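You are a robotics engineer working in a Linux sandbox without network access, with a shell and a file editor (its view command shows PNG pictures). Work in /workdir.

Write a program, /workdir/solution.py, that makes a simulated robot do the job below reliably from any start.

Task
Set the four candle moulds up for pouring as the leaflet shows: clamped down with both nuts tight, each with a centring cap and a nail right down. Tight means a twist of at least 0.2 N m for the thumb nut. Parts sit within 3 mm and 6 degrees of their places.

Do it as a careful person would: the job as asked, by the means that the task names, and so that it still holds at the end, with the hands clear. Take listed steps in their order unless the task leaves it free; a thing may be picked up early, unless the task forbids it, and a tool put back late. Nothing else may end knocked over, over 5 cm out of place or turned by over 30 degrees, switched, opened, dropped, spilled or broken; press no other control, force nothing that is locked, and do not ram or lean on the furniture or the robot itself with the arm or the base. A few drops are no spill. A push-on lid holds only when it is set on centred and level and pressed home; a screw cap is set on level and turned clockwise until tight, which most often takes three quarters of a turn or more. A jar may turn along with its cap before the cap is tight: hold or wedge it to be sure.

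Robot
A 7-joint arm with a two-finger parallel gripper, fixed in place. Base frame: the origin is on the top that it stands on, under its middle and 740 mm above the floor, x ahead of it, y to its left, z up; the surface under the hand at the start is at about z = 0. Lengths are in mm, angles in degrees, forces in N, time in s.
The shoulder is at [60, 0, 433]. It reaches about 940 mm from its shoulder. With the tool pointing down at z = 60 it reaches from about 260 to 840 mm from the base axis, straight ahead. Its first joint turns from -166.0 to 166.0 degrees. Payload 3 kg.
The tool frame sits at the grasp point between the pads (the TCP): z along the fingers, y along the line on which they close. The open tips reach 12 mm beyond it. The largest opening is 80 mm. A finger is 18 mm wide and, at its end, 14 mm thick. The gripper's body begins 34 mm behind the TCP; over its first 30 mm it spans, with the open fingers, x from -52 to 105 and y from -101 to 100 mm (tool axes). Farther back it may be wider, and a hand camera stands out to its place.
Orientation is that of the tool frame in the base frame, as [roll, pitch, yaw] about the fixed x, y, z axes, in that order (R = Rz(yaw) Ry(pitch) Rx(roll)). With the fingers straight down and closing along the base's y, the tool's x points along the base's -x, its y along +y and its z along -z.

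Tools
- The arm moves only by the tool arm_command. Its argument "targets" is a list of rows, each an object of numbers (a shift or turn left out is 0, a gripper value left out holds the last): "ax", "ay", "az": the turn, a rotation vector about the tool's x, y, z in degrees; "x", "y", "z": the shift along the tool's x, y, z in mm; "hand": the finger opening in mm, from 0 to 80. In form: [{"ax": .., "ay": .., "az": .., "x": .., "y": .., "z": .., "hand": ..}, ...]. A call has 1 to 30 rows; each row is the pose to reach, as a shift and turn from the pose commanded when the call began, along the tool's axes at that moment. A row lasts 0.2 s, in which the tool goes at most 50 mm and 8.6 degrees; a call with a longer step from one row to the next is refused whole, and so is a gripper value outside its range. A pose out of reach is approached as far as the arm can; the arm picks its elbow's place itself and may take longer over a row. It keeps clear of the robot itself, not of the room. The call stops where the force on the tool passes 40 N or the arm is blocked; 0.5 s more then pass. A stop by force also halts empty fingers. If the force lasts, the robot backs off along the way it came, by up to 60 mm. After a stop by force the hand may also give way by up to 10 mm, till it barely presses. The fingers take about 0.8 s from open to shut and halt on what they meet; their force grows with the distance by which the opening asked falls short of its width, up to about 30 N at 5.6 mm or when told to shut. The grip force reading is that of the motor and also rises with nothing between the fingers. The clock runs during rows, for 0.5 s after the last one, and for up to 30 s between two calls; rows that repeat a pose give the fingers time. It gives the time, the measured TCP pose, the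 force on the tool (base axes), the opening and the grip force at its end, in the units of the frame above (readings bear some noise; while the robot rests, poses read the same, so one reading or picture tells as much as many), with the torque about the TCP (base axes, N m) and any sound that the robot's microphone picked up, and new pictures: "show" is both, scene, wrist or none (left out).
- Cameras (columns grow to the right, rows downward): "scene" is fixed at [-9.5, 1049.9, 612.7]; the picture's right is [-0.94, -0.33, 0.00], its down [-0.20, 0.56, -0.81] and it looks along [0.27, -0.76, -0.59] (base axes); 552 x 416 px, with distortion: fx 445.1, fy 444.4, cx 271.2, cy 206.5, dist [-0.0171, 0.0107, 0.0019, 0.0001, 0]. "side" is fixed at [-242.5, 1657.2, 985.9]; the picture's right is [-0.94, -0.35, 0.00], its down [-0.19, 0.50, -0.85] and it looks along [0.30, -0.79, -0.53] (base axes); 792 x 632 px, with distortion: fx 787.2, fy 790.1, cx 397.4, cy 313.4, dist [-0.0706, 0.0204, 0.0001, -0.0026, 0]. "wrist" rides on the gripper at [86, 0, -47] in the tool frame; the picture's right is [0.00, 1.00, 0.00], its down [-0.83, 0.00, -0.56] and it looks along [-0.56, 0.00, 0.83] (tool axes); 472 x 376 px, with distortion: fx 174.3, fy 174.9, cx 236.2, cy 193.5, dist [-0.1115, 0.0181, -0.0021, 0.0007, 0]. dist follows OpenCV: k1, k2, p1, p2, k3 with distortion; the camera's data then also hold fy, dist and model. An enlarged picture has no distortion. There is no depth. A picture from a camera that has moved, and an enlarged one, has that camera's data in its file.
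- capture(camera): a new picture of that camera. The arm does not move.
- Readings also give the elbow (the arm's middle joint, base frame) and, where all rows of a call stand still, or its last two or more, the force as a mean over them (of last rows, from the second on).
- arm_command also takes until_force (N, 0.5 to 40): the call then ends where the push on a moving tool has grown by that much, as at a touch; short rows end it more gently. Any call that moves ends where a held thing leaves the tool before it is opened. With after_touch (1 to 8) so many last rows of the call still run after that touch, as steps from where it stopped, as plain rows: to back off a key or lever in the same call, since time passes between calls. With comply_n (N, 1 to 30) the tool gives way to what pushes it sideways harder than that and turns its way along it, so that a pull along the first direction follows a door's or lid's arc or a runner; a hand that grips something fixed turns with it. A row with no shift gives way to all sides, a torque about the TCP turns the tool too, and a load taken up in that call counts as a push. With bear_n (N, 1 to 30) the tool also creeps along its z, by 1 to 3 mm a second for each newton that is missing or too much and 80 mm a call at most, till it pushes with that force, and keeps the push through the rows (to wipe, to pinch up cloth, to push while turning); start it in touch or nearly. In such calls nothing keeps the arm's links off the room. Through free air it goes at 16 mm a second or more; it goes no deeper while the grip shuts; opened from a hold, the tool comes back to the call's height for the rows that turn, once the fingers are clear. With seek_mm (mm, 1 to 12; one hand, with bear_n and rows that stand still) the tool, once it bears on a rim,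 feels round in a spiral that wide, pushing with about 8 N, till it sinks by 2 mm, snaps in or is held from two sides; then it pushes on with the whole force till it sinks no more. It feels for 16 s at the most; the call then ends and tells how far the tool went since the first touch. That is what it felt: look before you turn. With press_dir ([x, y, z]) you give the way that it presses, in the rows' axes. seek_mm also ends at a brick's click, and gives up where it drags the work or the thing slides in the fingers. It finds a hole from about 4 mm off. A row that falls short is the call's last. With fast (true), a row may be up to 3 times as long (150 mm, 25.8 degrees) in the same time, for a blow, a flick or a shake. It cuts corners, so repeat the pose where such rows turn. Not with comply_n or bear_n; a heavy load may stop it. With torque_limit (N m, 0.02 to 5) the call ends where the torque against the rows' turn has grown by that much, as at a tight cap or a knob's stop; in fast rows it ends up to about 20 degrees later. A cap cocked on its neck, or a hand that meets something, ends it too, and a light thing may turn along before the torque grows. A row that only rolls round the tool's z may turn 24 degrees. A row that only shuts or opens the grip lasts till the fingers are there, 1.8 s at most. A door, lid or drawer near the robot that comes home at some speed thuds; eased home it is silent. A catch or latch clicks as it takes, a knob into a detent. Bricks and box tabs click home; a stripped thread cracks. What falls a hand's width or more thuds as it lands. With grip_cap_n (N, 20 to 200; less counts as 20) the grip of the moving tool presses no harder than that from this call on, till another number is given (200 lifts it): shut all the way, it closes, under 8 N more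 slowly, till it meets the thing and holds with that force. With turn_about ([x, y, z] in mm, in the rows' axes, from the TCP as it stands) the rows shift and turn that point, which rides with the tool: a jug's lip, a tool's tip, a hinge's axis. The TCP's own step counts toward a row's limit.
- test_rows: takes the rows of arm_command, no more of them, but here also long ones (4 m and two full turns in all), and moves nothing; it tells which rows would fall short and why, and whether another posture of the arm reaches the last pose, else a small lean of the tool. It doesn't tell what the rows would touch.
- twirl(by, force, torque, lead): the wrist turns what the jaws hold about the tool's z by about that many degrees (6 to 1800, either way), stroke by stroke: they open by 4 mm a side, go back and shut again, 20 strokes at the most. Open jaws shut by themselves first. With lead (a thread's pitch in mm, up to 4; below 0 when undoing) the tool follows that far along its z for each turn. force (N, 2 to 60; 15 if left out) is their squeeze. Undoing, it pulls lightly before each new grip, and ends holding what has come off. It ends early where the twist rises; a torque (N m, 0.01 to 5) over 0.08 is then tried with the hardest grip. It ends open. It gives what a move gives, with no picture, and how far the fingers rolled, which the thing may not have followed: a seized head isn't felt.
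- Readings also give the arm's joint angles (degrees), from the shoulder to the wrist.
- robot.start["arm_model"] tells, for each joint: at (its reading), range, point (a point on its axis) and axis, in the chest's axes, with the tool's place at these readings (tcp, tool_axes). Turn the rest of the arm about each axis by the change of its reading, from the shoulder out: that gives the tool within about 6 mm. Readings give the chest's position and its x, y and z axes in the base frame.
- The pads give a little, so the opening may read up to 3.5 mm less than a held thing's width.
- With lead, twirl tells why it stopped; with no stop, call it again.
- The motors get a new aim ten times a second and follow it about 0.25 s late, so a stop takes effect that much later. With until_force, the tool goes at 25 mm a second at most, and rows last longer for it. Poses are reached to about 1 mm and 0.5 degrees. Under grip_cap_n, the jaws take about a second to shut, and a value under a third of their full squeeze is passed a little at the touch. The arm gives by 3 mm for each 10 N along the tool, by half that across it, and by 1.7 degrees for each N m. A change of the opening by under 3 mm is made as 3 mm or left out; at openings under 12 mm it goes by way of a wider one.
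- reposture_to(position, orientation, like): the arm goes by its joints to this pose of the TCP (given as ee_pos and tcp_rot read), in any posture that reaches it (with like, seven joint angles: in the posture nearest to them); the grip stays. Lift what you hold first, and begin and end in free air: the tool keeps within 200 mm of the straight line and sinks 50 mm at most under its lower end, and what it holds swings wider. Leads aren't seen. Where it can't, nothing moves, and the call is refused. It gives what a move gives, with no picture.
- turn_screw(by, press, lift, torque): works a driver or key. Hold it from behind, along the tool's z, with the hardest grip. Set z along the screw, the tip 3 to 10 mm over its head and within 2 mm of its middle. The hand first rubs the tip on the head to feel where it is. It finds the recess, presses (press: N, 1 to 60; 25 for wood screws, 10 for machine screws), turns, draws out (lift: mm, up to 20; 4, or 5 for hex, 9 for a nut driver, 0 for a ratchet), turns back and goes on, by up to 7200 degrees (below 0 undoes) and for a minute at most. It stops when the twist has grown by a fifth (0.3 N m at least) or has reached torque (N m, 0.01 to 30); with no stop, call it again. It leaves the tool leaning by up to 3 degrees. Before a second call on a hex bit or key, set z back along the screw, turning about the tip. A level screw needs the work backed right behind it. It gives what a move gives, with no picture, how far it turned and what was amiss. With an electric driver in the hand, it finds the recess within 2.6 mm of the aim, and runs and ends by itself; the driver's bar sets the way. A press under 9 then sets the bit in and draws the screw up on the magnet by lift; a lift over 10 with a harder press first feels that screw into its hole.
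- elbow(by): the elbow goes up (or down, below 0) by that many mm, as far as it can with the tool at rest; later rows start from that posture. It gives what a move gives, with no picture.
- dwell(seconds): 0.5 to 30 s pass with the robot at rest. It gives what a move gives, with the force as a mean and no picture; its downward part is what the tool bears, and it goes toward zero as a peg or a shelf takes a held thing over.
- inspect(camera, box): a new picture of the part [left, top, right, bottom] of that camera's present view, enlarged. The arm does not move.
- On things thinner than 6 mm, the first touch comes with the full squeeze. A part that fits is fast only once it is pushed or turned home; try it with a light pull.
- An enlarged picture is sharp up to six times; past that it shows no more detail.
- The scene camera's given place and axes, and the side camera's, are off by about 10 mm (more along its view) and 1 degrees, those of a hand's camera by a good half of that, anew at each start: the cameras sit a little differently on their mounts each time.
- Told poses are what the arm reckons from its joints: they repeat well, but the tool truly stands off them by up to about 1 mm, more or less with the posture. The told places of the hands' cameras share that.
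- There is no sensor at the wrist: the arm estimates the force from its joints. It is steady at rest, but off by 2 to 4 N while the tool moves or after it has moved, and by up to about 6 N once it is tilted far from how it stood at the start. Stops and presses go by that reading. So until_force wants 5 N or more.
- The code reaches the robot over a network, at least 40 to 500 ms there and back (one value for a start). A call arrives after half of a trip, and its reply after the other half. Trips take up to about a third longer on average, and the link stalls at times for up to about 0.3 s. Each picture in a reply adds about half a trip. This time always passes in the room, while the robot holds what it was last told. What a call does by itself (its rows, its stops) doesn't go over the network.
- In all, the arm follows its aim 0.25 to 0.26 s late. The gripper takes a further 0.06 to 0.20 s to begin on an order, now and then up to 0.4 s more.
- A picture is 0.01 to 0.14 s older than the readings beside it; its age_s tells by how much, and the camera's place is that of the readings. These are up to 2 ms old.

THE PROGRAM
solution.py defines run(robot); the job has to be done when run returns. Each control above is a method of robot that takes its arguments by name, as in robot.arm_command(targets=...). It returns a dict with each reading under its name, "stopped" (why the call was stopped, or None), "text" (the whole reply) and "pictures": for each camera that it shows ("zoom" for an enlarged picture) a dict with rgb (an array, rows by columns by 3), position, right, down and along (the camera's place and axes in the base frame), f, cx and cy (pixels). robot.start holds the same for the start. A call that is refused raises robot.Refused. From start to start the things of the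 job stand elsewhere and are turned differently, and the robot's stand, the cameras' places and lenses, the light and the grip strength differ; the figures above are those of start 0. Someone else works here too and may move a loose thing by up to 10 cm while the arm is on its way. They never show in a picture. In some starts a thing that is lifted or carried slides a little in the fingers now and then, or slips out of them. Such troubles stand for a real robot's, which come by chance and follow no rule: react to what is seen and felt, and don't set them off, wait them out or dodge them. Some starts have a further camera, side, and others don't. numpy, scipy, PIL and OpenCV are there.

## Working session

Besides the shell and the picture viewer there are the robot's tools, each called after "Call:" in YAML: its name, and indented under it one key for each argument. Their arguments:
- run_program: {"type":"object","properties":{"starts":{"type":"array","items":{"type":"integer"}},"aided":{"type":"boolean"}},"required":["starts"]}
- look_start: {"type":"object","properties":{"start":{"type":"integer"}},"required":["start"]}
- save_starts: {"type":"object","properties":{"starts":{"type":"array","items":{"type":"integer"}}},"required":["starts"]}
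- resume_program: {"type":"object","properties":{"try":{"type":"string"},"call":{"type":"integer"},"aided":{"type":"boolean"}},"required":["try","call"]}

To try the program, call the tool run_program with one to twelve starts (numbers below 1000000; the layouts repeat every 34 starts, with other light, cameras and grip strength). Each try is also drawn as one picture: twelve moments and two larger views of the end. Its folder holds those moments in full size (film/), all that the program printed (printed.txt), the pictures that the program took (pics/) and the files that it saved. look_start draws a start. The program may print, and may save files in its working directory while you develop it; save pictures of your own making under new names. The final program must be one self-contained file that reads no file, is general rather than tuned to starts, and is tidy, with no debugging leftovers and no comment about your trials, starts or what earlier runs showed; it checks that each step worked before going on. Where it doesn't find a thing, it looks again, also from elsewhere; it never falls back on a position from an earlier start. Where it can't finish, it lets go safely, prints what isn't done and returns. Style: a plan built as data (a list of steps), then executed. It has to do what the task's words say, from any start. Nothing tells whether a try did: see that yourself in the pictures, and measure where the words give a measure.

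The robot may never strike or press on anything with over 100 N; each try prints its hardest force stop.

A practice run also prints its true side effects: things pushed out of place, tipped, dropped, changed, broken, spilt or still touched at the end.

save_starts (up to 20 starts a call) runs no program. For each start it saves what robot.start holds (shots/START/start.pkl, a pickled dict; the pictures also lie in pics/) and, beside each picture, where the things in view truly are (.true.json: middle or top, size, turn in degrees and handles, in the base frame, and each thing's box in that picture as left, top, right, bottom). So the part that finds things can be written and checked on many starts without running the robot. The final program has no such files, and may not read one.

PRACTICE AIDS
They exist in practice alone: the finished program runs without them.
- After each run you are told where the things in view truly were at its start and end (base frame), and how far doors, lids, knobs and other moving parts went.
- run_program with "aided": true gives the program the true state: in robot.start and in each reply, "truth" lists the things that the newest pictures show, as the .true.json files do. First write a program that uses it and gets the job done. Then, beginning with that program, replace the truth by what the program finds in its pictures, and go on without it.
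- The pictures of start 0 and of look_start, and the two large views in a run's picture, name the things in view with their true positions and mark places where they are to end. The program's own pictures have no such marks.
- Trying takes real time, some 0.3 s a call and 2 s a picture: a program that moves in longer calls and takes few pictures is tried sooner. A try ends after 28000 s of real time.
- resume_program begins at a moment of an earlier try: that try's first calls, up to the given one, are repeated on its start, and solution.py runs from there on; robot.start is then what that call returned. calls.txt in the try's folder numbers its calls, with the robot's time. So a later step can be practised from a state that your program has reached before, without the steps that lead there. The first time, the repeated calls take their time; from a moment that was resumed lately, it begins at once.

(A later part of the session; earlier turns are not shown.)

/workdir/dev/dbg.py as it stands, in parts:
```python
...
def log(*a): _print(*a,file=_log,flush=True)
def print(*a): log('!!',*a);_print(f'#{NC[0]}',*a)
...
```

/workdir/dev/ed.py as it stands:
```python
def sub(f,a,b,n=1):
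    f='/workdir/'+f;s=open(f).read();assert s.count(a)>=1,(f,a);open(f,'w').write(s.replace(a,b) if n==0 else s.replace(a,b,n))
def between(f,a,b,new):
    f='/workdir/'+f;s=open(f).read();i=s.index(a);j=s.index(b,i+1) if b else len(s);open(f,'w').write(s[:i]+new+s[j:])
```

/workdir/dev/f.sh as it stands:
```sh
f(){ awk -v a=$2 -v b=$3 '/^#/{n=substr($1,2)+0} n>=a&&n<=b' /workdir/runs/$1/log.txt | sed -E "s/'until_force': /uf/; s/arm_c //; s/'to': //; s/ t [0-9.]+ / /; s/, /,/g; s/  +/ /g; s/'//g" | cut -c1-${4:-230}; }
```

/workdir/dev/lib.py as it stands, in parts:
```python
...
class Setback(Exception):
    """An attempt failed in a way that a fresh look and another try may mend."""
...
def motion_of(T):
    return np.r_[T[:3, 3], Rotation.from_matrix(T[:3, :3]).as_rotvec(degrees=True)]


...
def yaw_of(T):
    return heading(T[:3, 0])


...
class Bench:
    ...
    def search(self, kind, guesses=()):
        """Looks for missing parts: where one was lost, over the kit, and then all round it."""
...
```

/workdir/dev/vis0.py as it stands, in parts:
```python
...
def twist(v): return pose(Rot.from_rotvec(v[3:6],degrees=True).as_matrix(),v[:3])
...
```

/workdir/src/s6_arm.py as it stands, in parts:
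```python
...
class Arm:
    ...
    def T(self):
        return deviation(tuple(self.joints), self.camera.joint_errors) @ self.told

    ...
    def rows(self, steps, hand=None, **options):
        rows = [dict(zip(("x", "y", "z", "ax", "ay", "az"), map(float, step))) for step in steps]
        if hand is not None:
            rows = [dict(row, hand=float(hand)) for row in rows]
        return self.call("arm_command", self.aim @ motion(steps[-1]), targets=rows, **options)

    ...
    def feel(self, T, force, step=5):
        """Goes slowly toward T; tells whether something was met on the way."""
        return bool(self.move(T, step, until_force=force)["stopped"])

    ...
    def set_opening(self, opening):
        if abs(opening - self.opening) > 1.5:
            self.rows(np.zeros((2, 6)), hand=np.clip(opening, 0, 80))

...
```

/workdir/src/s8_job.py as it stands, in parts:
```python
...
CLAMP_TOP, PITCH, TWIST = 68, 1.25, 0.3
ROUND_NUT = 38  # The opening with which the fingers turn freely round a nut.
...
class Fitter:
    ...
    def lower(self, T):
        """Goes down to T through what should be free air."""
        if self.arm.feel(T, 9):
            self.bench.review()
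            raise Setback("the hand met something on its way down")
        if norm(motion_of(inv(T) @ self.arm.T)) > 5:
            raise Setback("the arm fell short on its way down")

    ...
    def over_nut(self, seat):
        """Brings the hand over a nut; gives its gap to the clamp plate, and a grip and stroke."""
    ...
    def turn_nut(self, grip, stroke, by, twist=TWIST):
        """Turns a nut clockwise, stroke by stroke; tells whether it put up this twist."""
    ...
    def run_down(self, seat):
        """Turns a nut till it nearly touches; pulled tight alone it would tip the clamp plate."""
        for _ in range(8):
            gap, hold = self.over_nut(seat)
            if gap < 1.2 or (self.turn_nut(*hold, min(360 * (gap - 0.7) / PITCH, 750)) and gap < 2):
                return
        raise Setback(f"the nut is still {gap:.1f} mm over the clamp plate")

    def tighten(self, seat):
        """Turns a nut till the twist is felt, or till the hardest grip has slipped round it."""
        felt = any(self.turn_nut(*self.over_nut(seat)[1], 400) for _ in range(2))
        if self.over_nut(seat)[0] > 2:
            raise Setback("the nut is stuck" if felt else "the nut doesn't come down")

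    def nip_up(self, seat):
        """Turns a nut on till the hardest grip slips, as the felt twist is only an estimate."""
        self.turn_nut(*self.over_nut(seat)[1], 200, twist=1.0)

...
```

```bash
cd /workdir && . dev/f.sh; f 030_start280 302 362 175; echo; f 030_start282 311 359 175 | grep -v "0,0,0,0,0,0,38"
```

```text
#303 {[0,0,-29,0,0,0]} [234.3,396.4,139.5] F [-0.5,0.8,-0.1] w 38.1 0.0 [50,20,13,148,-18,13,-164] 
#304 repos {dq: 0} [246.2,217.9,140.5] F [-2.0,1.7,0.6] w 38.1 0.1 [37,10,0,170,-44,0,-162] 
 sight_assembly #305 0.89 n206 [ 0.7 -0.8 0. 0. 0. 0.2] [240.9 308.6 0. 0. 0. 94.2]
#306 {uf9,[0,0,23,0,0,0]} [246.9,218.5,117.4] F [-1.4,1.4,-0.3] w 38.1 0.1 [53,17,-16,167,-52,-6,-155] 
 over_nut #307 0.89 [-0.1 0.3 -0.2 0. 0. -0. ] [247.1 218.8 75.2 0. 0. 94.2]
#308 {uf9,[0,0,25,0,0,0]} [246.8,217.8,92.1] F [-1.2,-0.5,1.7] w 38.1 0.0 [63,26,-24,165,-50,-13,-154] 
#309 {[0,0,0,0,0,0,0]} [246.7,217.9,92.2] F [-1.6,-0.1,1.7] w 25.6 31.4 [63,26,-24,165,-49,-13,-154] 
#310 {torque_limit: 0.3,[1,0,0,0,0,108]} [247.1,216.5,91.8] F [1.8,-10.4,5.9] w 24.6 31.0 [52,23,-4,169,-7,-12,-81] [-0.12,-0.17,0.12] 
#311 {[0,0,0,0,0,0,38]} [247.1,216.4,91.8] F [-0.4,0.3,0.1] w 37.4 0.1 [52,23,-4,169,-7,-12,-81] 
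#312 {[-1,-2,0,0,0,-108]} [247.4,221.9,92.3] F [0.1,0.1,1.0] w 37.4 0.0 [63,26,-25,164,-54,-14,-150] 
#313 {[0,0,0,0,0,0,0]} [248.2,221.5,92.0] F [2.3,-0.3,1.2] w 26.2 30.8 [63,26,-25,164,-54,-14,-150] 
#314 {torque_limit: 0.3,[-2,0,1,0,0,108]} [247.0,214.6,91.4] F [2.8,-11.0,4.3] w 26.2 30.9 [53,23,-6,169,-10,-12,-79] [-0.14,-0.2,0.09] 
#315 {[0,0,0,0,0,0,38]} [247.0,214.5,91.4] F [-0.3,1.7,0.1] w 38.1 0.1 [53,23,-6,169,-10,-12,-78] 
#316 {[-2,-4,0,0,0,-108]} [247.8,223.2,91.4] F [-0.6,0.9,-0.3] w 38.1 0.0 [65,27,-27,163,-57,-14,-147] 
#317 {[0,0,0,0,0,0,0]} [247.4,223.7,91.4] F [-1.9,1.8,2.9] w 25.0 31.2 [65,27,-27,163,-57,-14,-147] 
#318 {torque_limit: 0.3,[-4,1,0,0,0,108]} [245.7,214.2,90.6] F [-1.1,-14.5,5.6] w 24.3 30.6 [53,23,-8,169,-14,-12,-76] [-0.32,-0.08,0.1] 
#319 {[0,0,0,0,0,0,38]} [245.7,214.0,90.5] F [-0.7,1.4,0.8] w 38.4 0.0 [53,23,-8,169,-14,-12,-76] 
#320 {[-1,-5,0,0,0,-108]} [248.9,223.8,91.2] F [-0.5,1.2,-0.3] w 38.4 0.0 [66,28,-28,162,-61,-14,-144] 
#321 {[0,0,0,0,0,0,0]} [247.9,225.1,91.5] F [-2.9,5.1,-0.1] w 25.6 30.8 [66,28,-28,162,-61,-14,-144] 
#322 {torque_limit: 0.3,[-5,0,0,0,0,109]} [246.2,215.7,90.0] F [0.0,2.3,-0.3] w 24.3 30.6 [55,24,-10,169,-20,-13,-78] [-0.15,-0.18,-0.05] stopped in row 16: the force on the t
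#323 {[0,0,0,0,0,0,38]} [246.2,215.7,90.0] F [-0.9,1.5,-0.5] w 38.4 0.2 [55,24,-10,169,-20,-13,-78] 
#324 {[0,-3,-1,0,0,-102]} [246.4,220.6,91.0] F [-5.3,5.1,-0.8] w 39.4 3.9 [66,28,-29,162,-64,-15,-141] 
#325 {[0,0,-49,0,0,0]} [248.4,218.3,140.1] F [-1.9,0.5,-0.9] w 38.4 0.1 [29,10,6,169,-52,2,-157] 
#326 repos {dq: 4} [247.0,219.0,140.0] F [-1.1,0.1,-0.5] w 38.4 0.0 [33,10,3,170,-48,1,-160] 
 sight_assembly #327 0.76 n205 [ 4.3 6.2 -0.7 0. 0. -1.2] [236.2 312.6 -0.7 0. 0. 93. ]
#328 {uf9,[0,-8,24,0,0,1]} [240.9,221.8,116.4] F [-0.4,1.2,-0.4] w 38.4 0.1 [53,18,-17,166,-61,-6,-145] 
 over_nut #329 0.87 [ 0.2 0.2 -0.7 0. 0. -0. ] [240.7 223. 74.5 0. 0. 93. ]
#330 {uf9,[0,0,26,0,0,0]} [240.4,221.8,90.7] F [-0.7,1.0,0.1] w 38.4 0.1 [67,27,-28,163,-58,-14,-144] 
#331 {[0,0,0,0,0,0,0]} [240.2,222.1,90.9] F [-2.8,1.2,2.5] w 24.6 31.5 [67,27,-28,163,-58,-14,-144] 
#332 {torque_limit: 0.3,[1,0,0,0,0,108]} [240.3,220.8,90.5] F [4.0,-9.6,2.9] w 24.6 30.7 [55,24,-8,169,-15,-12,-72] [-0.08,-0.05,0.09] 
#333 {[0,0,0,0,0,0,38]} [240.3,220.7,90.4] F [0.6,-0.4,0.4] w 37.4 0.1 [55,24,-8,169,-15,-12,-72] 
#334 {[0,-2,0,0,0,-108]} [241.8,225.3,89.8] F [-0.9,-0.2,-0.4] w 37.4 0.1 [69,28,-30,162,-60,-16,-141] 
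#335 {[0,0,0,0,0,0,0]} [241.9,225.4,90.9] F [0.3,0.5,0.8] w 26.2 31.2 [69,28,-30,162,-61,-15,-141] 
#336 {torque_limit: 0.3,[-2,-1,0,0,0,108]} [239.7,219.2,90.2] F [1.0,-14.1,3.8] w 26.2 30.7 [56,24,-10,169,-17,-12,-70] [0.06,-0.19,0.07] 
#337 {[0,0,0,0,0,0,38]} [239.6,219.1,90.1] F [-1.0,0.2,-0.5] w 38.1 0.1 [56,24,-10,169,-17,-12,-70] 
#338 {[-1,-4,0,1,0,-108]} [241.8,227.5,90.3] F [-0.1,1.1,-0.8] w 38.1 0.0 [71,29,-31,162,-62,-17,-139] 
#339 {[0,0,0,0,0,0,0]} [241.0,228.5,90.3] F [-2.1,4.5,-0.7] w 25.3 30.9 [71,29,-31,162,-62,-17,-139] 
#340 {torque_limit: 0.3,[-4,0,1,-1,-1,108]} [239.6,219.8,89.4] F [-0.5,-8.5,0.5] w 24.6 31.0 [57,24,-11,169,-20,-13,-69] [-0.08,-0.02,0.05] 
#341 {[0,0,0,0,0,0,38]} [239.6,219.8,89.0] F [-1.3,1.6,-0.2] w 38.4 0.1 [57,24,-11,169,-19,-13,-69] 
#342 {[-1,-3,0,0,0,-108]} [241.3,222.9,88.9] F [-2.2,1.9,0.1] w 38.7 1.4 [72,30,-33,162,-64,-18,-137] 
#343 {[0,0,0,0,0,0,0]} [240.3,223.4,89.2] F [-5.2,3.1,0.4] w 25.6 30.9 [72,30,-33,162,-64,-18,-137] 
#344 {torque_limit: 0.3,[0,-2,0,0,0,108]} [240.3,222.5,88.6] F [-3.0,-3.7,-0.3] w 25.3 30.4 [57,24,-11,168,-21,-13,-67] [-0.11,-0.14,-0.06] 
#345 {[0,0,0,0,0,0,38]} [240.3,222.5,88.5] F [-1.7,0.6,-1.3] w 38.4 0.0 [57,24,-11,168,-21,-13,-67] 
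#346 {[2,0,0,0,0,-108]} [241.8,223.0,88.7] F [-1.1,0.6,0.5] w 38.4 0.0 [73,30,-34,161,-65,-18,-136] 
#347 {[0,0,0,0,0,0,0]} [241.0,223.5,88.9] F [-3.4,2.6,0.7] w 26.2 31.0 [73,30,-33,162,-65,-18,-136] 
#348 {torque_limit: 0.3,[0,-2,0,0,0,108]} [241.1,222.1,88.2] F [3.6,-6.8,0.4] w 26.2 31.3 [58,25,-12,168,-22,-13,-66] [0.0,0.01,-0.03] 
#349 {[0,0,0,0,0,0,38]} [241.1,222.1,88.2] F [0.0,0.6,-0.1] w 38.1 0.1 [58,25,-12,168,-22,-13,-66] 
#350 {[2,0,0,0,0,-108]} [241.6,222.9,88.4] F [-0.1,0.7,-0.2] w 38.1 0.1 [73,30,-34,161,-66,-18,-134] 
#351 {[0,0,0,0,0,0,0]} [241.2,223.0,88.5] F [-2.5,1.6,0.2] w 24.6 31.5 [73,30,-34,161,-66,-18,-134] 
#352 {torque_limit: 0.3,[0,-2,0,0,0,108]} [241.0,222.5,87.9] F [4.1,-4.7,1.3] w 24.6 31.0 [58,25,-13,168,-23,-13,-65] [-0.27,-0.1,0.05] 
#353 {[0,0,0,0,0,0,38]} [241.1,222.5,87.9] F [0.3,2.4,-0.2] w 37.4 0.1 [58,25,-13,168,-23,-13,-65] 
#354 {[2,0,0,0,0,-108]} [241.9,222.8,88.0] F [-0.5,0.4,-0.6] w 37.4 0.0 [73,31,-34,161,-68,-18,-134] 
#355 {[0,0,0,0,0,0,0]} [241.4,223.2,88.0] F [-2.9,2.0,-0.3] w 26.2 31.4 [73,31,-34,161,-67,-18,-134] 
#356 {torque_limit: 0.3,[0,-2,0,0,0,108]} [241.4,222.1,87.9] F [5.1,-4.9,-0.8] w 26.2 30.7 [59,25,-13,168,-24,-13,-65] [-0.13,-0.08,-0.01] 
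#357 {[0,0,0,0,0,0,38]} [241.4,222.1,87.9] F [-0.2,0.6,-1.1] w 38.1 0.0 [58,25,-13,168,-24,-13,-64] 
#358 {[2,0,0,0,0,-108]} [241.7,222.4,88.2] F [-1.5,-0.1,-1.1] w 38.1 0.1 [75,31,-35,161,-67,-19,-133] 
#359 {[0,0,-52,0,0,0]} [241.9,222.0,139.8] F [-1.7,0.6,-0.4] w 38.1 0.0 [32,10,4,169,-54,1,-152] 
#360 repos {dq: 4} [241.0,222.1,140.3] F [-0.1,1.9,0.6] w 38.1 0.0 [36,10,2,170,-49,0,-112] 
 sight_assembly #361 0.57 n306 [ 1.9 -3.5 0.6 0. 0. 1. ] [238.1 314.6 0.6 0. 0. 93.9]
#362 {uf9,[3,-1,23,0,0,-1]} [243.8,223.4,117.1] F [-0.6,1.0,0.6] w 38.1 0.1 [52,18,-15,166,-60,-5,-102] 
 over_nut #363 0.81 [-1.2 2.3 -2.8 0. 0. -0. ] [242.1 223.4 71.7 0. 0. 93.9]

#312 {[-28,0,-27,0,0,0]} [250.8,364.3,173.6] F [1.5,-1.2,-4.3] w 34.7 0.0 [49,29,10,121,4,75,-170] 
#313 repos {dq: 1} [248.7,362.1,140.1] F [1.5,-0.9,-1.0] w 34.7 0.0 [52,17,8,153,-13,10,-170] 
 sight_assembly #315 0.73 n526 [ 0.4 0.1 -0.1 0. 0. 0.1] [252.4 272.9 -0.1 0. 0. 92.4]
#316 {uf9,[0,1,23,0,0,0]} [248.7,362.5,117.0] F [1.7,0.6,0.1] w 37.7 0.1 [54,22,5,151,-16,7,-168] 
 over_nut #317 0.85 [ 0.3 0.1 -0. 0. 0. -0. ] [248.5 363. 75.4 0. 0. 92.4]
#318 {uf9,[0,0,25,0,0,0]} [249.6,362.4,92.1] F [1.1,1.7,-0.8] w 37.7 0.1 [56,27,2,149,-18,4,-166] 
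#319 {[0,0,0,0,0,0,0]} [249.5,362.0,91.8] F [1.6,2.3,0.1] w 26.3 22.4 [56,27,2,149,-18,4,-166] 
#320 {torque_limit: 0.3,[0,-2,0,0,0,108]} [249.5,362.1,91.6] F [5.9,-3.8,-0.6] w 26.0 22.5 [75,28,-6,148,32,5,-96] [-0.07,0.28,-0.09] 
#322 {[0,-2,0,0,0,-108]} [249.1,364.8,91.2] F [1.9,-0.6,-1.0] w 38.0 0.1 [56,27,2,149,-18,4,-166] 
#323 {[0,0,0,0,0,0,0]} [250.4,364.1,92.2] F [4.1,-1.1,0.0] w 26.1 22.0 [56,27,2,149,-18,4,-166] 
#324 {torque_limit: 0.3,[-2,-1,1,0,0,108]} [249.1,362.3,92.0] F [7.4,-0.6,1.2] w 24.6 21.9 [75,28,-6,148,30,5,-94] [-0.45,0.21,-0.27] 
#326 {[0,-2,0,0,0,-108]} [248.8,364.1,91.1] F [1.0,-0.6,-0.6] w 37.6 0.1 [56,27,3,149,-20,4,-165] 
#327 {[0,0,0,0,0,0,0]} [249.7,363.6,91.0] F [2.6,-0.7,-0.2] w 26.3 22.3 [55,27,3,149,-20,4,-165] 
#328 {torque_limit: 0.3,[-2,-1,0,0,0,108]} [248.5,362.9,91.1] F [3.8,-0.8,-0.7] w 25.4 22.2 [74,28,-5,148,28,4,-93] [-0.11,0.14,-0.13] 
#330 {[0,-2,0,0,0,-108]} [248.9,364.6,91.0] F [1.1,0.2,-0.6] w 38.4 0.2 [55,27,3,149,-19,4,-165] 
#331 {[0,0,0,0,0,0,0]} [250.0,363.8,91.0] F [2.2,0.0,1.1] w 26.3 22.6 [55,28,3,149,-19,4,-165] 
#332 {torque_limit: 0.3,[-2,-1,0,0,0,108]} [248.0,363.1,90.7] F [3.2,4.1,-0.5] w 24.6 21.8 [74,28,-5,148,28,4,-93] [-0.34,0.46,0.01] 
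#334 {[0,-2,0,0,0,-108]} [249.4,364.4,90.5] F [1.4,1.7,0.1] w 37.6 0.2 [57,27,2,149,-17,4,-166] 
#335 {[0,0,0,0,0,0,0]} [249.9,364.2,90.7] F [3.0,-0.3,-0.9] w 26.3 21.9 [57,28,2,149,-17,4,-166] 
#336 {torque_limit: 0.3,[-2,-1,0,0,0,108]} [250.3,362.6,90.1] F [1.4,1.5,-0.2] w 26.3 21.6 [65,27,-1,150,8,3,-130] [-0.35,0.07,-0.05] stopped in row 10: the torque grew by the
#338 {[-1,-1,0,0,0,-56]} [249.6,363.1,90.0] F [1.2,0.9,-1.1] w 38.4 0.1 [56,28,2,149,-18,4,-166] 
#339 {[0,0,-50,0,0,0]} [249.5,362.8,139.6] F [0.1,2.4,0.7] w 38.4 0.1 [50,18,10,152,-15,11,-168] 
#340 repos {dq: 1} [248.8,362.9,139.9] F [1.7,1.7,0.9] w 38.4 0.1 [54,17,7,152,-10,11,-172] 
 sight_assembly #341 0.61 n523 [ 0.3 2. -0.5 0. 0. 0.4] [251. 273.2 -0.5 0. 0. 92.8]
#342 {uf9,[-1,-1,24,0,0,0]} [247.4,362.1,116.9] F [2.3,1.0,1.9] w 38.4 0.1 [56,22,4,151,-13,7,-170] 
 over_nut #343 0.85 [ 0.9 -0.6 -1.2 0. 0. -0. ] [247.2 364. 74.1 0. 0. 92.8]
#344 {uf9,[1,0,26,0,0,0]} [248.1,363.0,90.5] F [0.9,0.5,1.2] w 38.4 0.0 [58,27,2,149,-14,4,-169] 
#345 {[0,0,0,0,0,0,0]} [248.3,363.1,90.8] F [1.2,0.7,0.7] w 26.3 22.1 [58,27,2,150,-15,3,-169] 
#346 {torque_limit: 0.3,[0,-2,0,0,0,108]} [248.6,362.1,90.2] F [7.6,-3.2,1.4] w 26.3 21.7 [76,28,-6,148,33,5,-97] [-0.37,0.08,-0.16] 
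#348 {[-3,-2,0,0,0,-108]} [245.7,366.9,90.0] F [1.5,0.3,0.6] w 38.2 0.1 [57,28,2,149,-15,3,-169] 
#349 {[0,0,0,0,0,0,0]} [248.8,366.3,90.1] F [7.7,-1.7,1.3] w 24.4 21.4 [57,28,2,149,-15,3,-168] 
#350 {torque_limit: 0.3,[-4,-1,1,0,0,108]} [245.0,361.3,90.0] F [8.8,-8.1,0.9] w 24.4 22.1 [75,28,-5,148,32,5,-97] [-0.11,0.47,-0.06] 
#352 {[-1,-5,0,0,0,-108]} [245.3,368.2,89.0] F [1.9,0.5,-0.3] w 37.4 0.1 [57,28,3,148,-16,4,-167] 
#353 {[0,0,0,0,0,0,0]} [244.7,368.8,89.1] F [-0.2,0.9,-0.1] w 26.3 21.8 [57,28,3,149,-16,4,-167] 
#354 {torque_limit: 0.3,[-4,3,0,0,0,108]} [246.1,367.5,89.1] F [2.0,0.8,-0.2] w 26.3 22.6 [59,28,2,149,-9,3,-153] [-0.3,0.21,-0.05] stopped in row 5: the torque grew by the am
#356 {[-1,4,0,0,0,-20]} [248.3,363.4,89.0] F [0.5,2.5,0.3] w 38.4 0.0 [56,28,3,149,-19,4,-166] 
#357 {[0,0,-51,0,0,0]} [247.9,362.8,139.6] F [2.4,0.9,0.7] w 38.4 0.0 [49,18,10,152,-16,11,-168] 
#358 repos {dq: 1} [246.4,363.3,139.7] F [2.9,-1.0,0.6] w 38.4 0.0 [54,17,7,153,-10,10,-172] 
 sight_assembly #359 0.63 n518 [ 2. 5.2 -0.4 0. 0. 1.5] [248.1 275.1 -0.4 0. 0. 94.3]
```

```bash
cd /workdir && export OMP_NUM_THREADS=1 OPENBLAS_NUM_THREADS=1 && cat > dev/a2.py <<'E'
from ed import *
between('src/s8_job.py','    def turn_nut(','    def run_down(','''    def turn_nut(self, grip, stroke, by, twist=TWIST):
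        """Turns a nut clockwise, stroke by stroke; tells whether it put up this twist."""
        arm, lead = self.arm, PITCH * stroke / 360
        self.lower(grip)
        for _ in np.arange(0, by, stroke):
            arm.set_opening(0)
            stop = arm.move_by([0, 0, lead, 0, 0, stroke], torque_limit=twist)["stopped"]
            arm.set_opening(ROUND_NUT)
            turned = yaw_of(inv(grip) @ arm.T) if stop else stroke
            if arm.move_by([0, 0, 0, 0, 0, -turned])["stopped"]:
                raise Setback("the hand met something as it turned back")
            if stop:
                return "torque" in stop
        return False

''')
between('src/s6_arm.py','    def move(','    def feel(','''    def move_by(self, way, step=20, **options):
        """Shifts and turns the commanded pose in its own axes, by step mm a row."""
        n = min(1 + int(max(norm(way[:3]) / step, norm(way[3:]) / 7)), 30)
        return self.rows(np.outer(np.arange(1, n + 1) / n, way), **options)

    def move(self, T, step=20, **options):
        """Goes straight to T."""
        return self.move_by(motion_of(inv(self.aim) @ T @ inv(self.T) @ self.told), step, **options)

''')
E
python3 dev/a2.py && python3 dev/build.py dev/dbg.py; . dev/f.sh; f 030_start292 552 612 200 | grep -v "^#.*repos" | head -70
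```

```text
#552 {[1,0,-119,0,0,0]} [217.8,-83.0,152.8] F [-2.7,-0.3,-0.1] w 14.0 24.7 [-39,8,30,168,136,-6,54] 
 sight_load #553 0.76 [-0.1 -0.1 0.6 0. -0.2 0.7] [217.9 -82.6 128.9 0. 0. 40.4]
 sight_load #557 0.78 [-0.2 0. -0.7 0. -0.2 0.5] [ 398.3 -67. 127.4 0.1 0.3 -128.7]
 sight_assembly #557 0.82 n417 [-0.4 -0.2 -0.2 0. 0. 0.2] [392.8 -15. -0.2 0. 0. 51. ]
#558 {uf9,[0,0,31,0,0,0]} [399.0,-67.5,120.8] F [-1.2,0.4,-0.8] w 14.0 25.0 [9,18,-9,159,46,4,-36] 
 sight_load #559 0.70 [-0. -0.4 0.4 -0. 0.1 0.1] [ 398.6 -67.4 96.6 0. 0.2 -128.7]
 sight_assembly #559 0.75 n244 [ 0.1 0.1 -0.1 0. 0. -0. ] [392.9 -15.2 -0.1 0. 0. 50.9]
#560 {uf9,[0,0,13,0,0,0]} [398.3,-67.3,107.8] F [-1.3,0.2,-0.5] w 14.0 25.0 [4,21,-4,158,50,2,-39] 
#561 {uf7,[0,0,15,0,0,0]} [398.5,-67.5,95.3] F [-1.2,-0.1,0.5] w 14.0 24.7 [-1,24,1,156,53,0,-42] stopped in row 11: touch 
#562 {[0,0,0,0,0,0,24]} [398.6,-67.5,95.2] F [-1.1,0.0,0.6] w 24.0 0.1 [-1,24,1,156,53,0,-42] 
#563 {[0,0,-45,0,0,0]} [399.0,-66.9,140.2] F [-0.5,0.4,0.8] w 24.0 0.1 [17,14,-18,161,39,7,-29] 
 let_go #564 0.88 [ 0. 0.1 -0.3 0.1 0.2 -1. ] [ 398.3 -67.1 70.9 -0.3 -0.1 -130. ]
== fit cap 4 #564 [303160,212480] cpu 362
 grasp squar cap [ 155. -135. 19.] tilt 0 2 6s (lean 45,[0.6,-2.0,27.1,180.0,-45.0,105.0],14.5,0.0,5.4)
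#567 {[0,0,0,0,0,0,28]} [156.8,-136.3,142.8] F [-1.3,0.7,-0.9] w 27.0 0.0 [-29,11,-16,166,-7,48,-5] 
 sight #568 0.80 [ 0.2 -0.2 -0. 0. 0.2 -0.8] [ 154.9 -134.9 9. 0.5 0.1 39.2]
#569 {uf9,[-76,-1,75,0,0,1]} [156.7,-135.9,36.7] F [-1.3,-2.4,-1.2] w 27.0 0.0 [-33,37,-10,157,1,32,-9] 
#570 {[0,0,0,0,0,0,0]} [156.7,-135.9,36.7] F [-1.3,-2.3,-1.1] w 14.0 24.9 [-33,37,-10,157,1,32,-9] 
#571 {[85,1,-83,0,0,0]} [156.7,-135.9,155.7] F [-0.2,-1.9,-0.2] w 13.8 25.2 [-28,8,-18,166,-7,51,-5] 
 sight_load #572 0.14 [-3.6 -0.1 -0.1 -0.1 1.9 0.8] [ 151.5 -131.9 128.5 2. 0.5 40.3]
 sight_load #572 0.76 [ -5.2 0.1 -6.3 -0.3 -50.6 0.3] [ 166.7 -142.5 131.3 -49.5 -11.3 44.9]
 sight_load #573 0.76 [-0.2 0.1 -0.2 -0.1 -0.2 0.4] [ 166.8 -142.5 131.1 -49.7 -11. 45.1]
#574 {[12,0,-12,0,0,0]} [156.4,-135.3,173.1] F [-0.7,-0.7,0.8] w 13.8 24.7 [-28,3,-18,167,-9,55,-4] 
#576 {uf9,[-103,-2,46,0,0,0]} [323.6,233.8,55.1] F [-0.1,-0.3,-1.9] w 13.8 24.4 [25,54,12,109,-1,83,9] 
#577 {uf6,[-22,-1,10,0,0,0]} [323.5,234.2,39.4] F [-1.6,-1.5,-0.2] w 13.8 24.7 [25,56,11,107,-1,83,9] stopped in row 10: touch 
#578 {[0,0,0,0,0,0,24]} [323.6,234.2,39.4] F [-1.6,-1.4,-0.1] w 23.8 0.1 [25,56,11,107,-1,83,9] 
#579 {[41,0,-19,0,0,0]} [323.6,233.7,85.5] F [-1.5,-1.7,-0.6] w 23.8 0.1 [25,49,12,112,0,85,9] 
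 let_go #580 0.25 [-1.9 -1. 1.5 0.2 3.6 -1.1] [322.7 235.3 17.2 -25.7 -8.6 105.3]
!! fit cap 4: the cap isnt seen where it was let go
#581 {[65,0,-29,0,0,0]} [324.3,233.7,156.6] F [-0.2,-0.4,-1.2] w 23.8 0.1 [23,39,14,116,1,91,9] 
#582 {[0,0,0,0,0,0,80]} [324.4,233.7,156.3] F [-0.2,-0.5,-1.2] w 80.0 0.0 [23,39,14,116,1,91,9] 
 cand cap #592 8 1 16s 0.89 [319 234 12] 0; 0.22 [437 153 22] 1; 0.23 [490 141 23] 3; 0.22 [481 119 21] 1; 0.21 [506 224 24] 4;
 cand cap #598 3 5 12s 0.88 [319 234 12] 0;
 grasp squar cap [319. 234. 12.] tilt 0 2 5s (lean 0,[-0.0,0.0,24.5,-180.0,0.0,-150.0],14.5,0.0,0.6)
#600 {[0,0,0,0,0,0,28]} [319.2,233.6,140.0] F [-1.3,-0.9,-0.6] w 27.5 0.2 [17,14,16,161,-36,6,-70] 
 sight #601 0.88 [ 0.3 0. -0.1 -0.2 -0.2 -0. ] [319.3 233.6 -0.1 -0.2 0.2 108. ]
#602 {uf9,[1,0,116,0,0,0]} [319.4,233.5,24.2] F [0.7,0.4,-0.8] w 27.5 0.1 [49,41,-15,149,-46,-14,-55] 
#603 {[0,0,0,0,0,0,0]} [319.4,233.5,24.3] F [0.7,0.4,-0.6] w 14.0 24.9 [49,41,-15,149,-46,-14,-55] 
#604 {[0,0,-128,0,0,0]} [319.5,233.7,152.8] F [-0.7,0.4,0.6] w 14.0 25.1 [10,11,24,162,-31,9,-73] 
 sight_load #605 0.74 [-0.3 -0.1 0.3 0.2 -0.5 -0.5] [319.4 234.1 128.6 0.3 -0.3 107.5]
 sight_load #607 0.78 [ 0.6 0. -0.3 -0. 0.2 -0.3] [444.9 -9.1 128. -0.2 0.4 50.4]
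 sight_assembly #607 0.79 n586 [ 0.6 0. -0.5 0. 0. -0. ] [393.2 -14.7 -0.5 0. 0. 50.9]
#608 {uf9,[0,0,32,0,0,0]} [445.7,-9.9,119.8] F [-0.7,0.5,0.3] w 14.0 25.0 [-8,20,3,155,-15,5,-72] 
 sight_load #609 0.80 [-0.4 0.2 0.4 0. 0. 0. ] [445.6 -9.3 95.7 0.1 -0.1 51.1]
 sight_assembly #609 0.78 n325 [-0.2 0. -0.2 0. 0. 0. ] [393.1 -14.8 -0.2 0. 0. 50.9]
#610 {uf9,[0,0,13,0,0,0]} [445.6,-9.9,106.9] F [-0.8,-0.6,-0.2] w 14.0 25.2 [-6,23,1,154,-16,3,-71] 
#611 {uf7,[0,0,15,0,0,0]} [445.4,-9.8,95.1] F [-1.6,0.6,0.1] w 14.0 25.3 [-5,25,0,154,-16,1,-71] stopped in row 10: touch 
#612 {[0,0,0,0,0,0,24]} [445.4,-9.8,95.0] F [-1.2,0.4,-0.8] w 24.0 0.0 [-5,25,0,154,-16,1,-71] 
```

```bash
cd /workdir && for s in 273 276 277 279 280 281 282 286 290 291 292 293; do python3 - $s <<'E'
import sys,re
s=sys.argv[1];out=[];step=None
for l in open(f'/workdir/runs/030_start{s}/log.txt'):
    if l.startswith('=='):
        step=l[3:].split('#')[0].strip()
        if 'nut' in step and step.split()[0] in('run','tighten','nip'):out.append('\n   '+step[:1]+re.findall(r'\d',step)[0]+':')
        else:step=None
    elif step and 'torque_limit' in l:
        tq=re.findall(r'\[([^\]]*)\]',l)[-1].split(',')[-1].strip();m=re.search(r'in row (\d+)',l)
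        out.append('%d'%round(100*float(tq))+('s'+m[1] if m else ''))
    elif step and 'over_nut' in l:
        out.append('(%.1f)'%(float(re.findall(r'\[([^\]]*)\]',l)[1].split()[2])-68))
g=re.findall(r'w 2[456]\.\d (\d\d)',open(f'/workdir/runs/030_start{s}/log.txt').read())[-3]
print(s,'grip',g,' '.join(out).replace('\n   t',' t').replace('\n   n',' n').replace(' t1:','\n   t1:',1))
E
done
```

```text
273 grip 21 
   r2: (7.5) 5 -6 -6 2 -4 -2 -11 (4.7) 14 9 -5 1 3 -10 -5 (2.2) 20 -13 4 -13 (0.7) 
   r1: (7.5) 7 -9 4 -3 0 -14 0 (4.4) 4 7 2 -4 19 -7 8 (2.0) 10 11 14 8 (1.0) 
   t1: (0.8) 9 6 6 15s14 (0.0)  t2: (0.9) 10s13 (0.6)  t1: (0.0) 36s3 (0.1)  t2: (0.6) 12 -5s8 (0.2)  n1: (-0.3) 0 18  n2: (0.5) 5 7
276 grip 23 
   r2: (7.4) -14 9 -10 -11 -10 -15 -8 (4.8) -1 -5 -16 -14 -2 -14 -2 (2.3) -13 7 6 -9 -12 (0.3) 
   r1: (7.1) -1 -14 0 -3 -16 -2 -17 (4.8) -7 -10 -20 -6 -4 -16 1 (2.5) -9 -10 -17 -14 -18 (0.1) 
   t1: (0.1) -9 0s5 (-0.2)  t2: (0.1) -40s13 (-0.2)  t1: (-0.7) -34s6 (0.0)  t2: (0.0) 2s2 (-0.2)  n1: (-0.2) -1 -5  n2: (-0.1) -16 -5
277 grip 20 
   r2: (7.7) 1 0 3 -11 4 2 -4 (4.8) 6 -6 0 3 -6 -4 0 (2.7) 18 -2 -1 5 -20 4 (0.6) 
   r1: (7.2) -11 -7 11s15 (6.4) 14 -8 3 -5 -11 -15 4 (3.5) 1s4 (3.7) 3 -8 -11 7 -12 -6 -9 (0.9) 
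   t1: (1.1) -4 -2 -10 1s14 (-0.1)  t2: (0.6) 9s8 (-0.2)  t1: (-0.2) -7s2 (-0.1)  t2: (-0.2) 13 16s3 (0.1)  n1: (-0.3) 11 14  n2: (0.2) 19 27
279 grip 36 
   r2: (8.2) 7 15 -6 6 10 -5 5 (5.3) 6 7 -5 10s11 (4.1) 18 3 -7 11 -3 17 6 (0.9) 
   r1: (7.8) 22 4 12 5 0s7 (6.2) 14 20 2 10 17s12 (4.2) 12 17 9 -4 0 -3 27s11 (1.8) 24 -7 27 (0.9) 
   t1: (0.6) 1 -7s5 (0.1)  t2: (1.3) 6 35s10 (0.3)  t1: (0.2) 26s3 (0.2)  t2: (0.3) 13s3 (0.5)  n1: (0.2) 6 19  n2: (0.6) -4 -10
280 grip 31 
   r2: (7.4) -4 1 -3 4 -1 -2 7 (4.3) -2 16 3 10 14 -9 1 (1.7) -6 1 6 (0.8) 
   r1: (7.2) 12 9 10 -5s16 (6.5) 9 7 5 -6 -3 5 -1 (3.7) 2 -5 2 10 -9 1 4 (0.8) 
   t1: (0.9) -1 2 14 16s11 (-0.5)  t2: (0.9) 13 15 -5s11 (-0.1)  t1: (-0.3) 27s4 (-0.8)  t2: (0.0) 8s5 (-0.2)  n1: (-0.6) 34 27  n2: (-0.2) 5 7
281 grip 23 
   r2: (7.6) 8 10 10 9 4 18 14 (5.3) 7 8 9 13 1 5 5 (2.6) 4 17 4 3 2 8 (0.4) 
   r1: (7.3) -2 0 13 8 17 6 10 (4.8) 16 5 0 6 -8 4 7 (2.1) 12 5 6 -1 (0.1) 
   t1: (0.4) 14 -8s13 (-0.2)  t2: (0.3) 0s4 (0.5)  t1: (-0.3) -10s3 (-0.3)  t2: (0.1) 19s5 (0.5)  n1: (-0.3) 19 10  n2: (0.3) 18 -5
282 grip 22 
   r2: (7.4) -9 -27 -13 1 -5s10 (6.1) -16 -6 -5s5 (4.8) -3 -15 14s16 (4.3) -13 -5 -3 -14 16 -11 -16s8 (1.9) -13 0 -13 4 (0.4) 
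   r1: (7.6) -2 7 -23 -11 -28 -17 -7 (4.9) -12 -8 -25 -13 -13 -29s3 (2.8) 1 -14 -27 2 1s11 (1.1) 
   t1: (1.2) -20 -4 -23 3s14 (-0.1)  t2: (0.6) 20 -15s5 (0.3)  t1: (0.1) 24 -3s4 (0.1)  t2: (0.2) -13 4s6 (0.5)  n1: (-0.3) -7 8  n2: (0.2) -9 4
286 grip 26 
   r2: (7.5) -2 -1 16 1 5 3 2 (4.9) 14 8 5 2 -1 8 2 (2.3) 8 7 0 9 1 (0.5) 
   r1: (7.5) 10 9 4 17 6 13 7 (5.4) 5 4 4 5 -3 3 2 (2.1) 9 12 4 7 (0.7) 
   t1: (1.0) 15 11 -11s14 (0.1)  t2: (0.1) 10s12 (0.0)  t1: (0.0) -3s3 (0.4)  t2: (-0.1) -18s8 (0.1)  n1: (0.2) 45 44  n2: (0.1) 31 26
290 grip 20 
   r2: (8.2) 6 2 11 7 9 9 5 (5.5) 3 -2 4 -10 4 -12 12 (3.0) 10 3 -1 -4 -2 -7 -1 (-0.4) 
   r1: (7.4) 12 1 2 -3 1 -3 -15 (5.1) -7 4 -5 4 -2 19 7 (2.1) 10 6 14 7 (0.8) 
   t1: (0.5) -8s10 (1.0)  t2: (-0.3) 18s2 (-0.3)  t1: (0.5) 11s6 (0.5)  t2: (-0.2) 10s3 (-0.3)  n1: (0.5) -12 21  n2: (-0.2) -10 -3
291 grip 35 
   r2: (7.5) 19 -2 15 -4 11 4 0 (4.9) 5 7 13 10 4 0 -2 (2.2) 7 6 -5 7 8 (0.4) 
   r1: (7.4) 15 1 -1 4 -3 5 3 (4.6) 13 14 6 13 21 10 3 (2.2) 2 -2 5 3 6 (-0.2) 
   t1: (0.0) 20s16 (-0.5)  t2: (0.2) 20 -1s4 (-0.3)  t1: (-0.4) 20s4 (0.0)  t2: (0.0) 15s5 (0.1)  n1: (-0.1) -8 0  n2: (0.0) 24 24
292 grip 25 
   r2: (7.9) 32s13 (7.7) 18 6 7 1 28s13 (5.3) 6s11 (5.2) 26s10 (5.2) 23 16 20 8 3 18s11 (3.0) 7 0 4 13 20s11 (1.3) 17 2 (0.6) 
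   r1: (7.5) 18 1 31s13 (6.3) 12 3 25 16 10 10s15 (4.4) 10 7 0 5 -15 -6 27 (2.0) 13 7s13 
   t1: (1.7) 19 21s10 (0.2)  t2: (0.5) 21 8 -6s6 (-0.2)  t1: (0.4) 37 -8s5 (-0.1)  t2: (0.0) 5s6 (-0.4)  n1: (0.1) 31 41  n2: (-0.1) 21 7
293 grip 39 
   r2: (7.4) 23 14s13 (7.0) 16s12 (6.9) 15 -1 10 8 16 4 -3 (3.7) 25 4 18 -6 13 11 11 (1.0) 
   r1: (7.7) 16 12 17 24 18 11s12 (5.9) 15 9 10 20 11 12 4 (2.7) 27 5s4 (2.4) 29 6 16 5 12 (-0.2) 
   t1: (0.2) 9 -2s7 (-0.2)  t2: (1.4) 13 23 0s16 (0.4)  t1: (-0.1) -7s3 (-0.5)  t2: (0.2) 16s5 (0.4)  n1: (0.1) 47 55  n2: (0.6) 11 13
```

```bash
cd /workdir && export OMP_NUM_THREADS=1 OPENBLAS_NUM_THREADS=1 && cat > dev/a2.py <<'E'
from ed import *
between('src/s8_job.py','    def turn_nut(','    def run_down(','''    def turn_nut(self, grip, stroke, by, twist=TWIST):
        """Screws a nut down by so many mm, stroke by stroke; tells whether it put up this twist."""
        arm, lead = self.arm, PITCH * stroke / 360
        self.lower(grip)
        for _ in np.arange(0, by, lead):
            arm.set_opening(0)
            stop = arm.move_by([0, 0, lead, 0, 0, stroke], torque_limit=twist)["stopped"]
            arm.set_opening(ROUND_NUT)
            turned = yaw_of(inv(grip) @ arm.T) if stop else stroke
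            if arm.move_by([0, 0, 0, 0, 0, -turned])["stopped"] or (stop and "torque" not in stop):
                raise Setback("the hand met something as it turned")
            if stop:
                return True
        return False

''')
sub('src/s8_job.py','min(360 * (gap - 0.7) / PITCH, 750)','min(gap - 0.7, 2.6)')
sub('src/s8_job.py','[1], 400)','[1], 1.4)')
sub('src/s8_job.py','''        self.turn_nut(*self.over_nut(seat)[1], 200, twist=1.0)''','''        gap, hold = self.over_nut(seat)
        self.turn_nut(*hold, max(gap, 0) + 0.7, twist=1.0)''')
E
python3 dev/a2.py && python3 dev/build.py dev/dbg.py; grep -h "torque_limit" runs/030*/log.txt | grep -o "stopped in row [0-9]*: .*" | sed -E 's/[0-9]+//g' | sort | uniq -c; sed -n '/def over_nut/,/def press/p' src/s8_job.py; timeout 400 python3 dev/mock.py 14
```

```text
      1 stopped in row : the force on the tool passed its limit at  N (the readings are from after the stop) 
     73 stopped in row : the torque grew by the amount asked 
    def over_nut(self, seat):
        """Brings the hand over a nut; gives its gap to the clamp plate, and a grip and stroke."""
        T, stroke = self.hover_over(seat, 14, ROUND_NUT, STROKES)
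        nut = self.bench.fitted[seat.name]
        view = self.arm.look(around([nut], 8))
        change, share = locate([view], [nut], nut.T, [1.5, 1.5, 9, 0, 0, 0],
                               [0.5, 0.5, 5, 0, 0, 0], self.bench.bodies(nut))
        if share < LIKELY:
            raise Setback("the nut isn't seen on its stud")
        nut.T = raised(nut.T, change[2, 3])
        return nut.T[2, 3] - CLAMP_TOP, (change @ T, stroke)

    def turn_nut(self, grip, stroke, by, twist=TWIST):
        """Screws a nut down by so many mm, stroke by stroke; tells whether it put up this twist."""
        arm, lead = self.arm, PITCH * stroke / 360
        self.lower(grip)
        for _ in np.arange(0, by, lead):
            arm.set_opening(0)
            stop = arm.move_by([0, 0, lead, 0, 0, stroke], torque_limit=twist)["stopped"]
            arm.set_opening(ROUND_NUT)
            turned = yaw_of(inv(grip) @ arm.T) if stop else stroke
            if arm.move_by([0, 0, 0, 0, 0, -turned])["stopped"] or (stop and "torque" not in stop):
                raise Setback("the hand met something as it turned")
            if stop:
                return True
        return False

    def run_down(self, seat):
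        """Turns a nut till it nearly touches; pulled tight alone it would tip the clamp plate."""
        for _ in range(8):
            gap, hold = self.over_nut(seat)
            if gap < 1.2 or (self.turn_nut(*hold, min(gap - 0.7, 2.6)) and gap < 2):
                return
        raise Setback(f"the nut is still {gap:.1f} mm over the clamp plate")

    def tighten(self, seat):
        """Turns a nut till the twist is felt, or till the hardest grip has slipped round it."""
        felt = any(self.turn_nut(*self.over_nut(seat)[1], 1.4) for _ in range(2))
        if self.over_nut(seat)[0] > 2:
            raise Setback("the nut is stuck" if felt else "the nut doesn't come down")

    def nip_up(self, seat):
        """Turns a nut on till the hardest grip slips, as the felt twist is only an estimate."""
        gap, hold = self.over_nut(seat)
        self.turn_nut(*hold, max(gap, 0) + 0.7, twist=1.0)

    def press(self, seat):
14 mo25w mo15 mo15 mo15 nu0? nu0? ca45?(5) caX? caX? caX? cl8 nu8 nu35 ca25 ca25 ca45(5) ca45(5) na25(5) na15 na8 | < 2 down:-139><n nut 2:-139><n nut 2:-141><n nut 2:-141><n nut 2:-139><n nut 2:-141><n nut 2:-141><ut 2 up:-139>< 1 home:149>< 2 home:145> 70 3560 347s
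```

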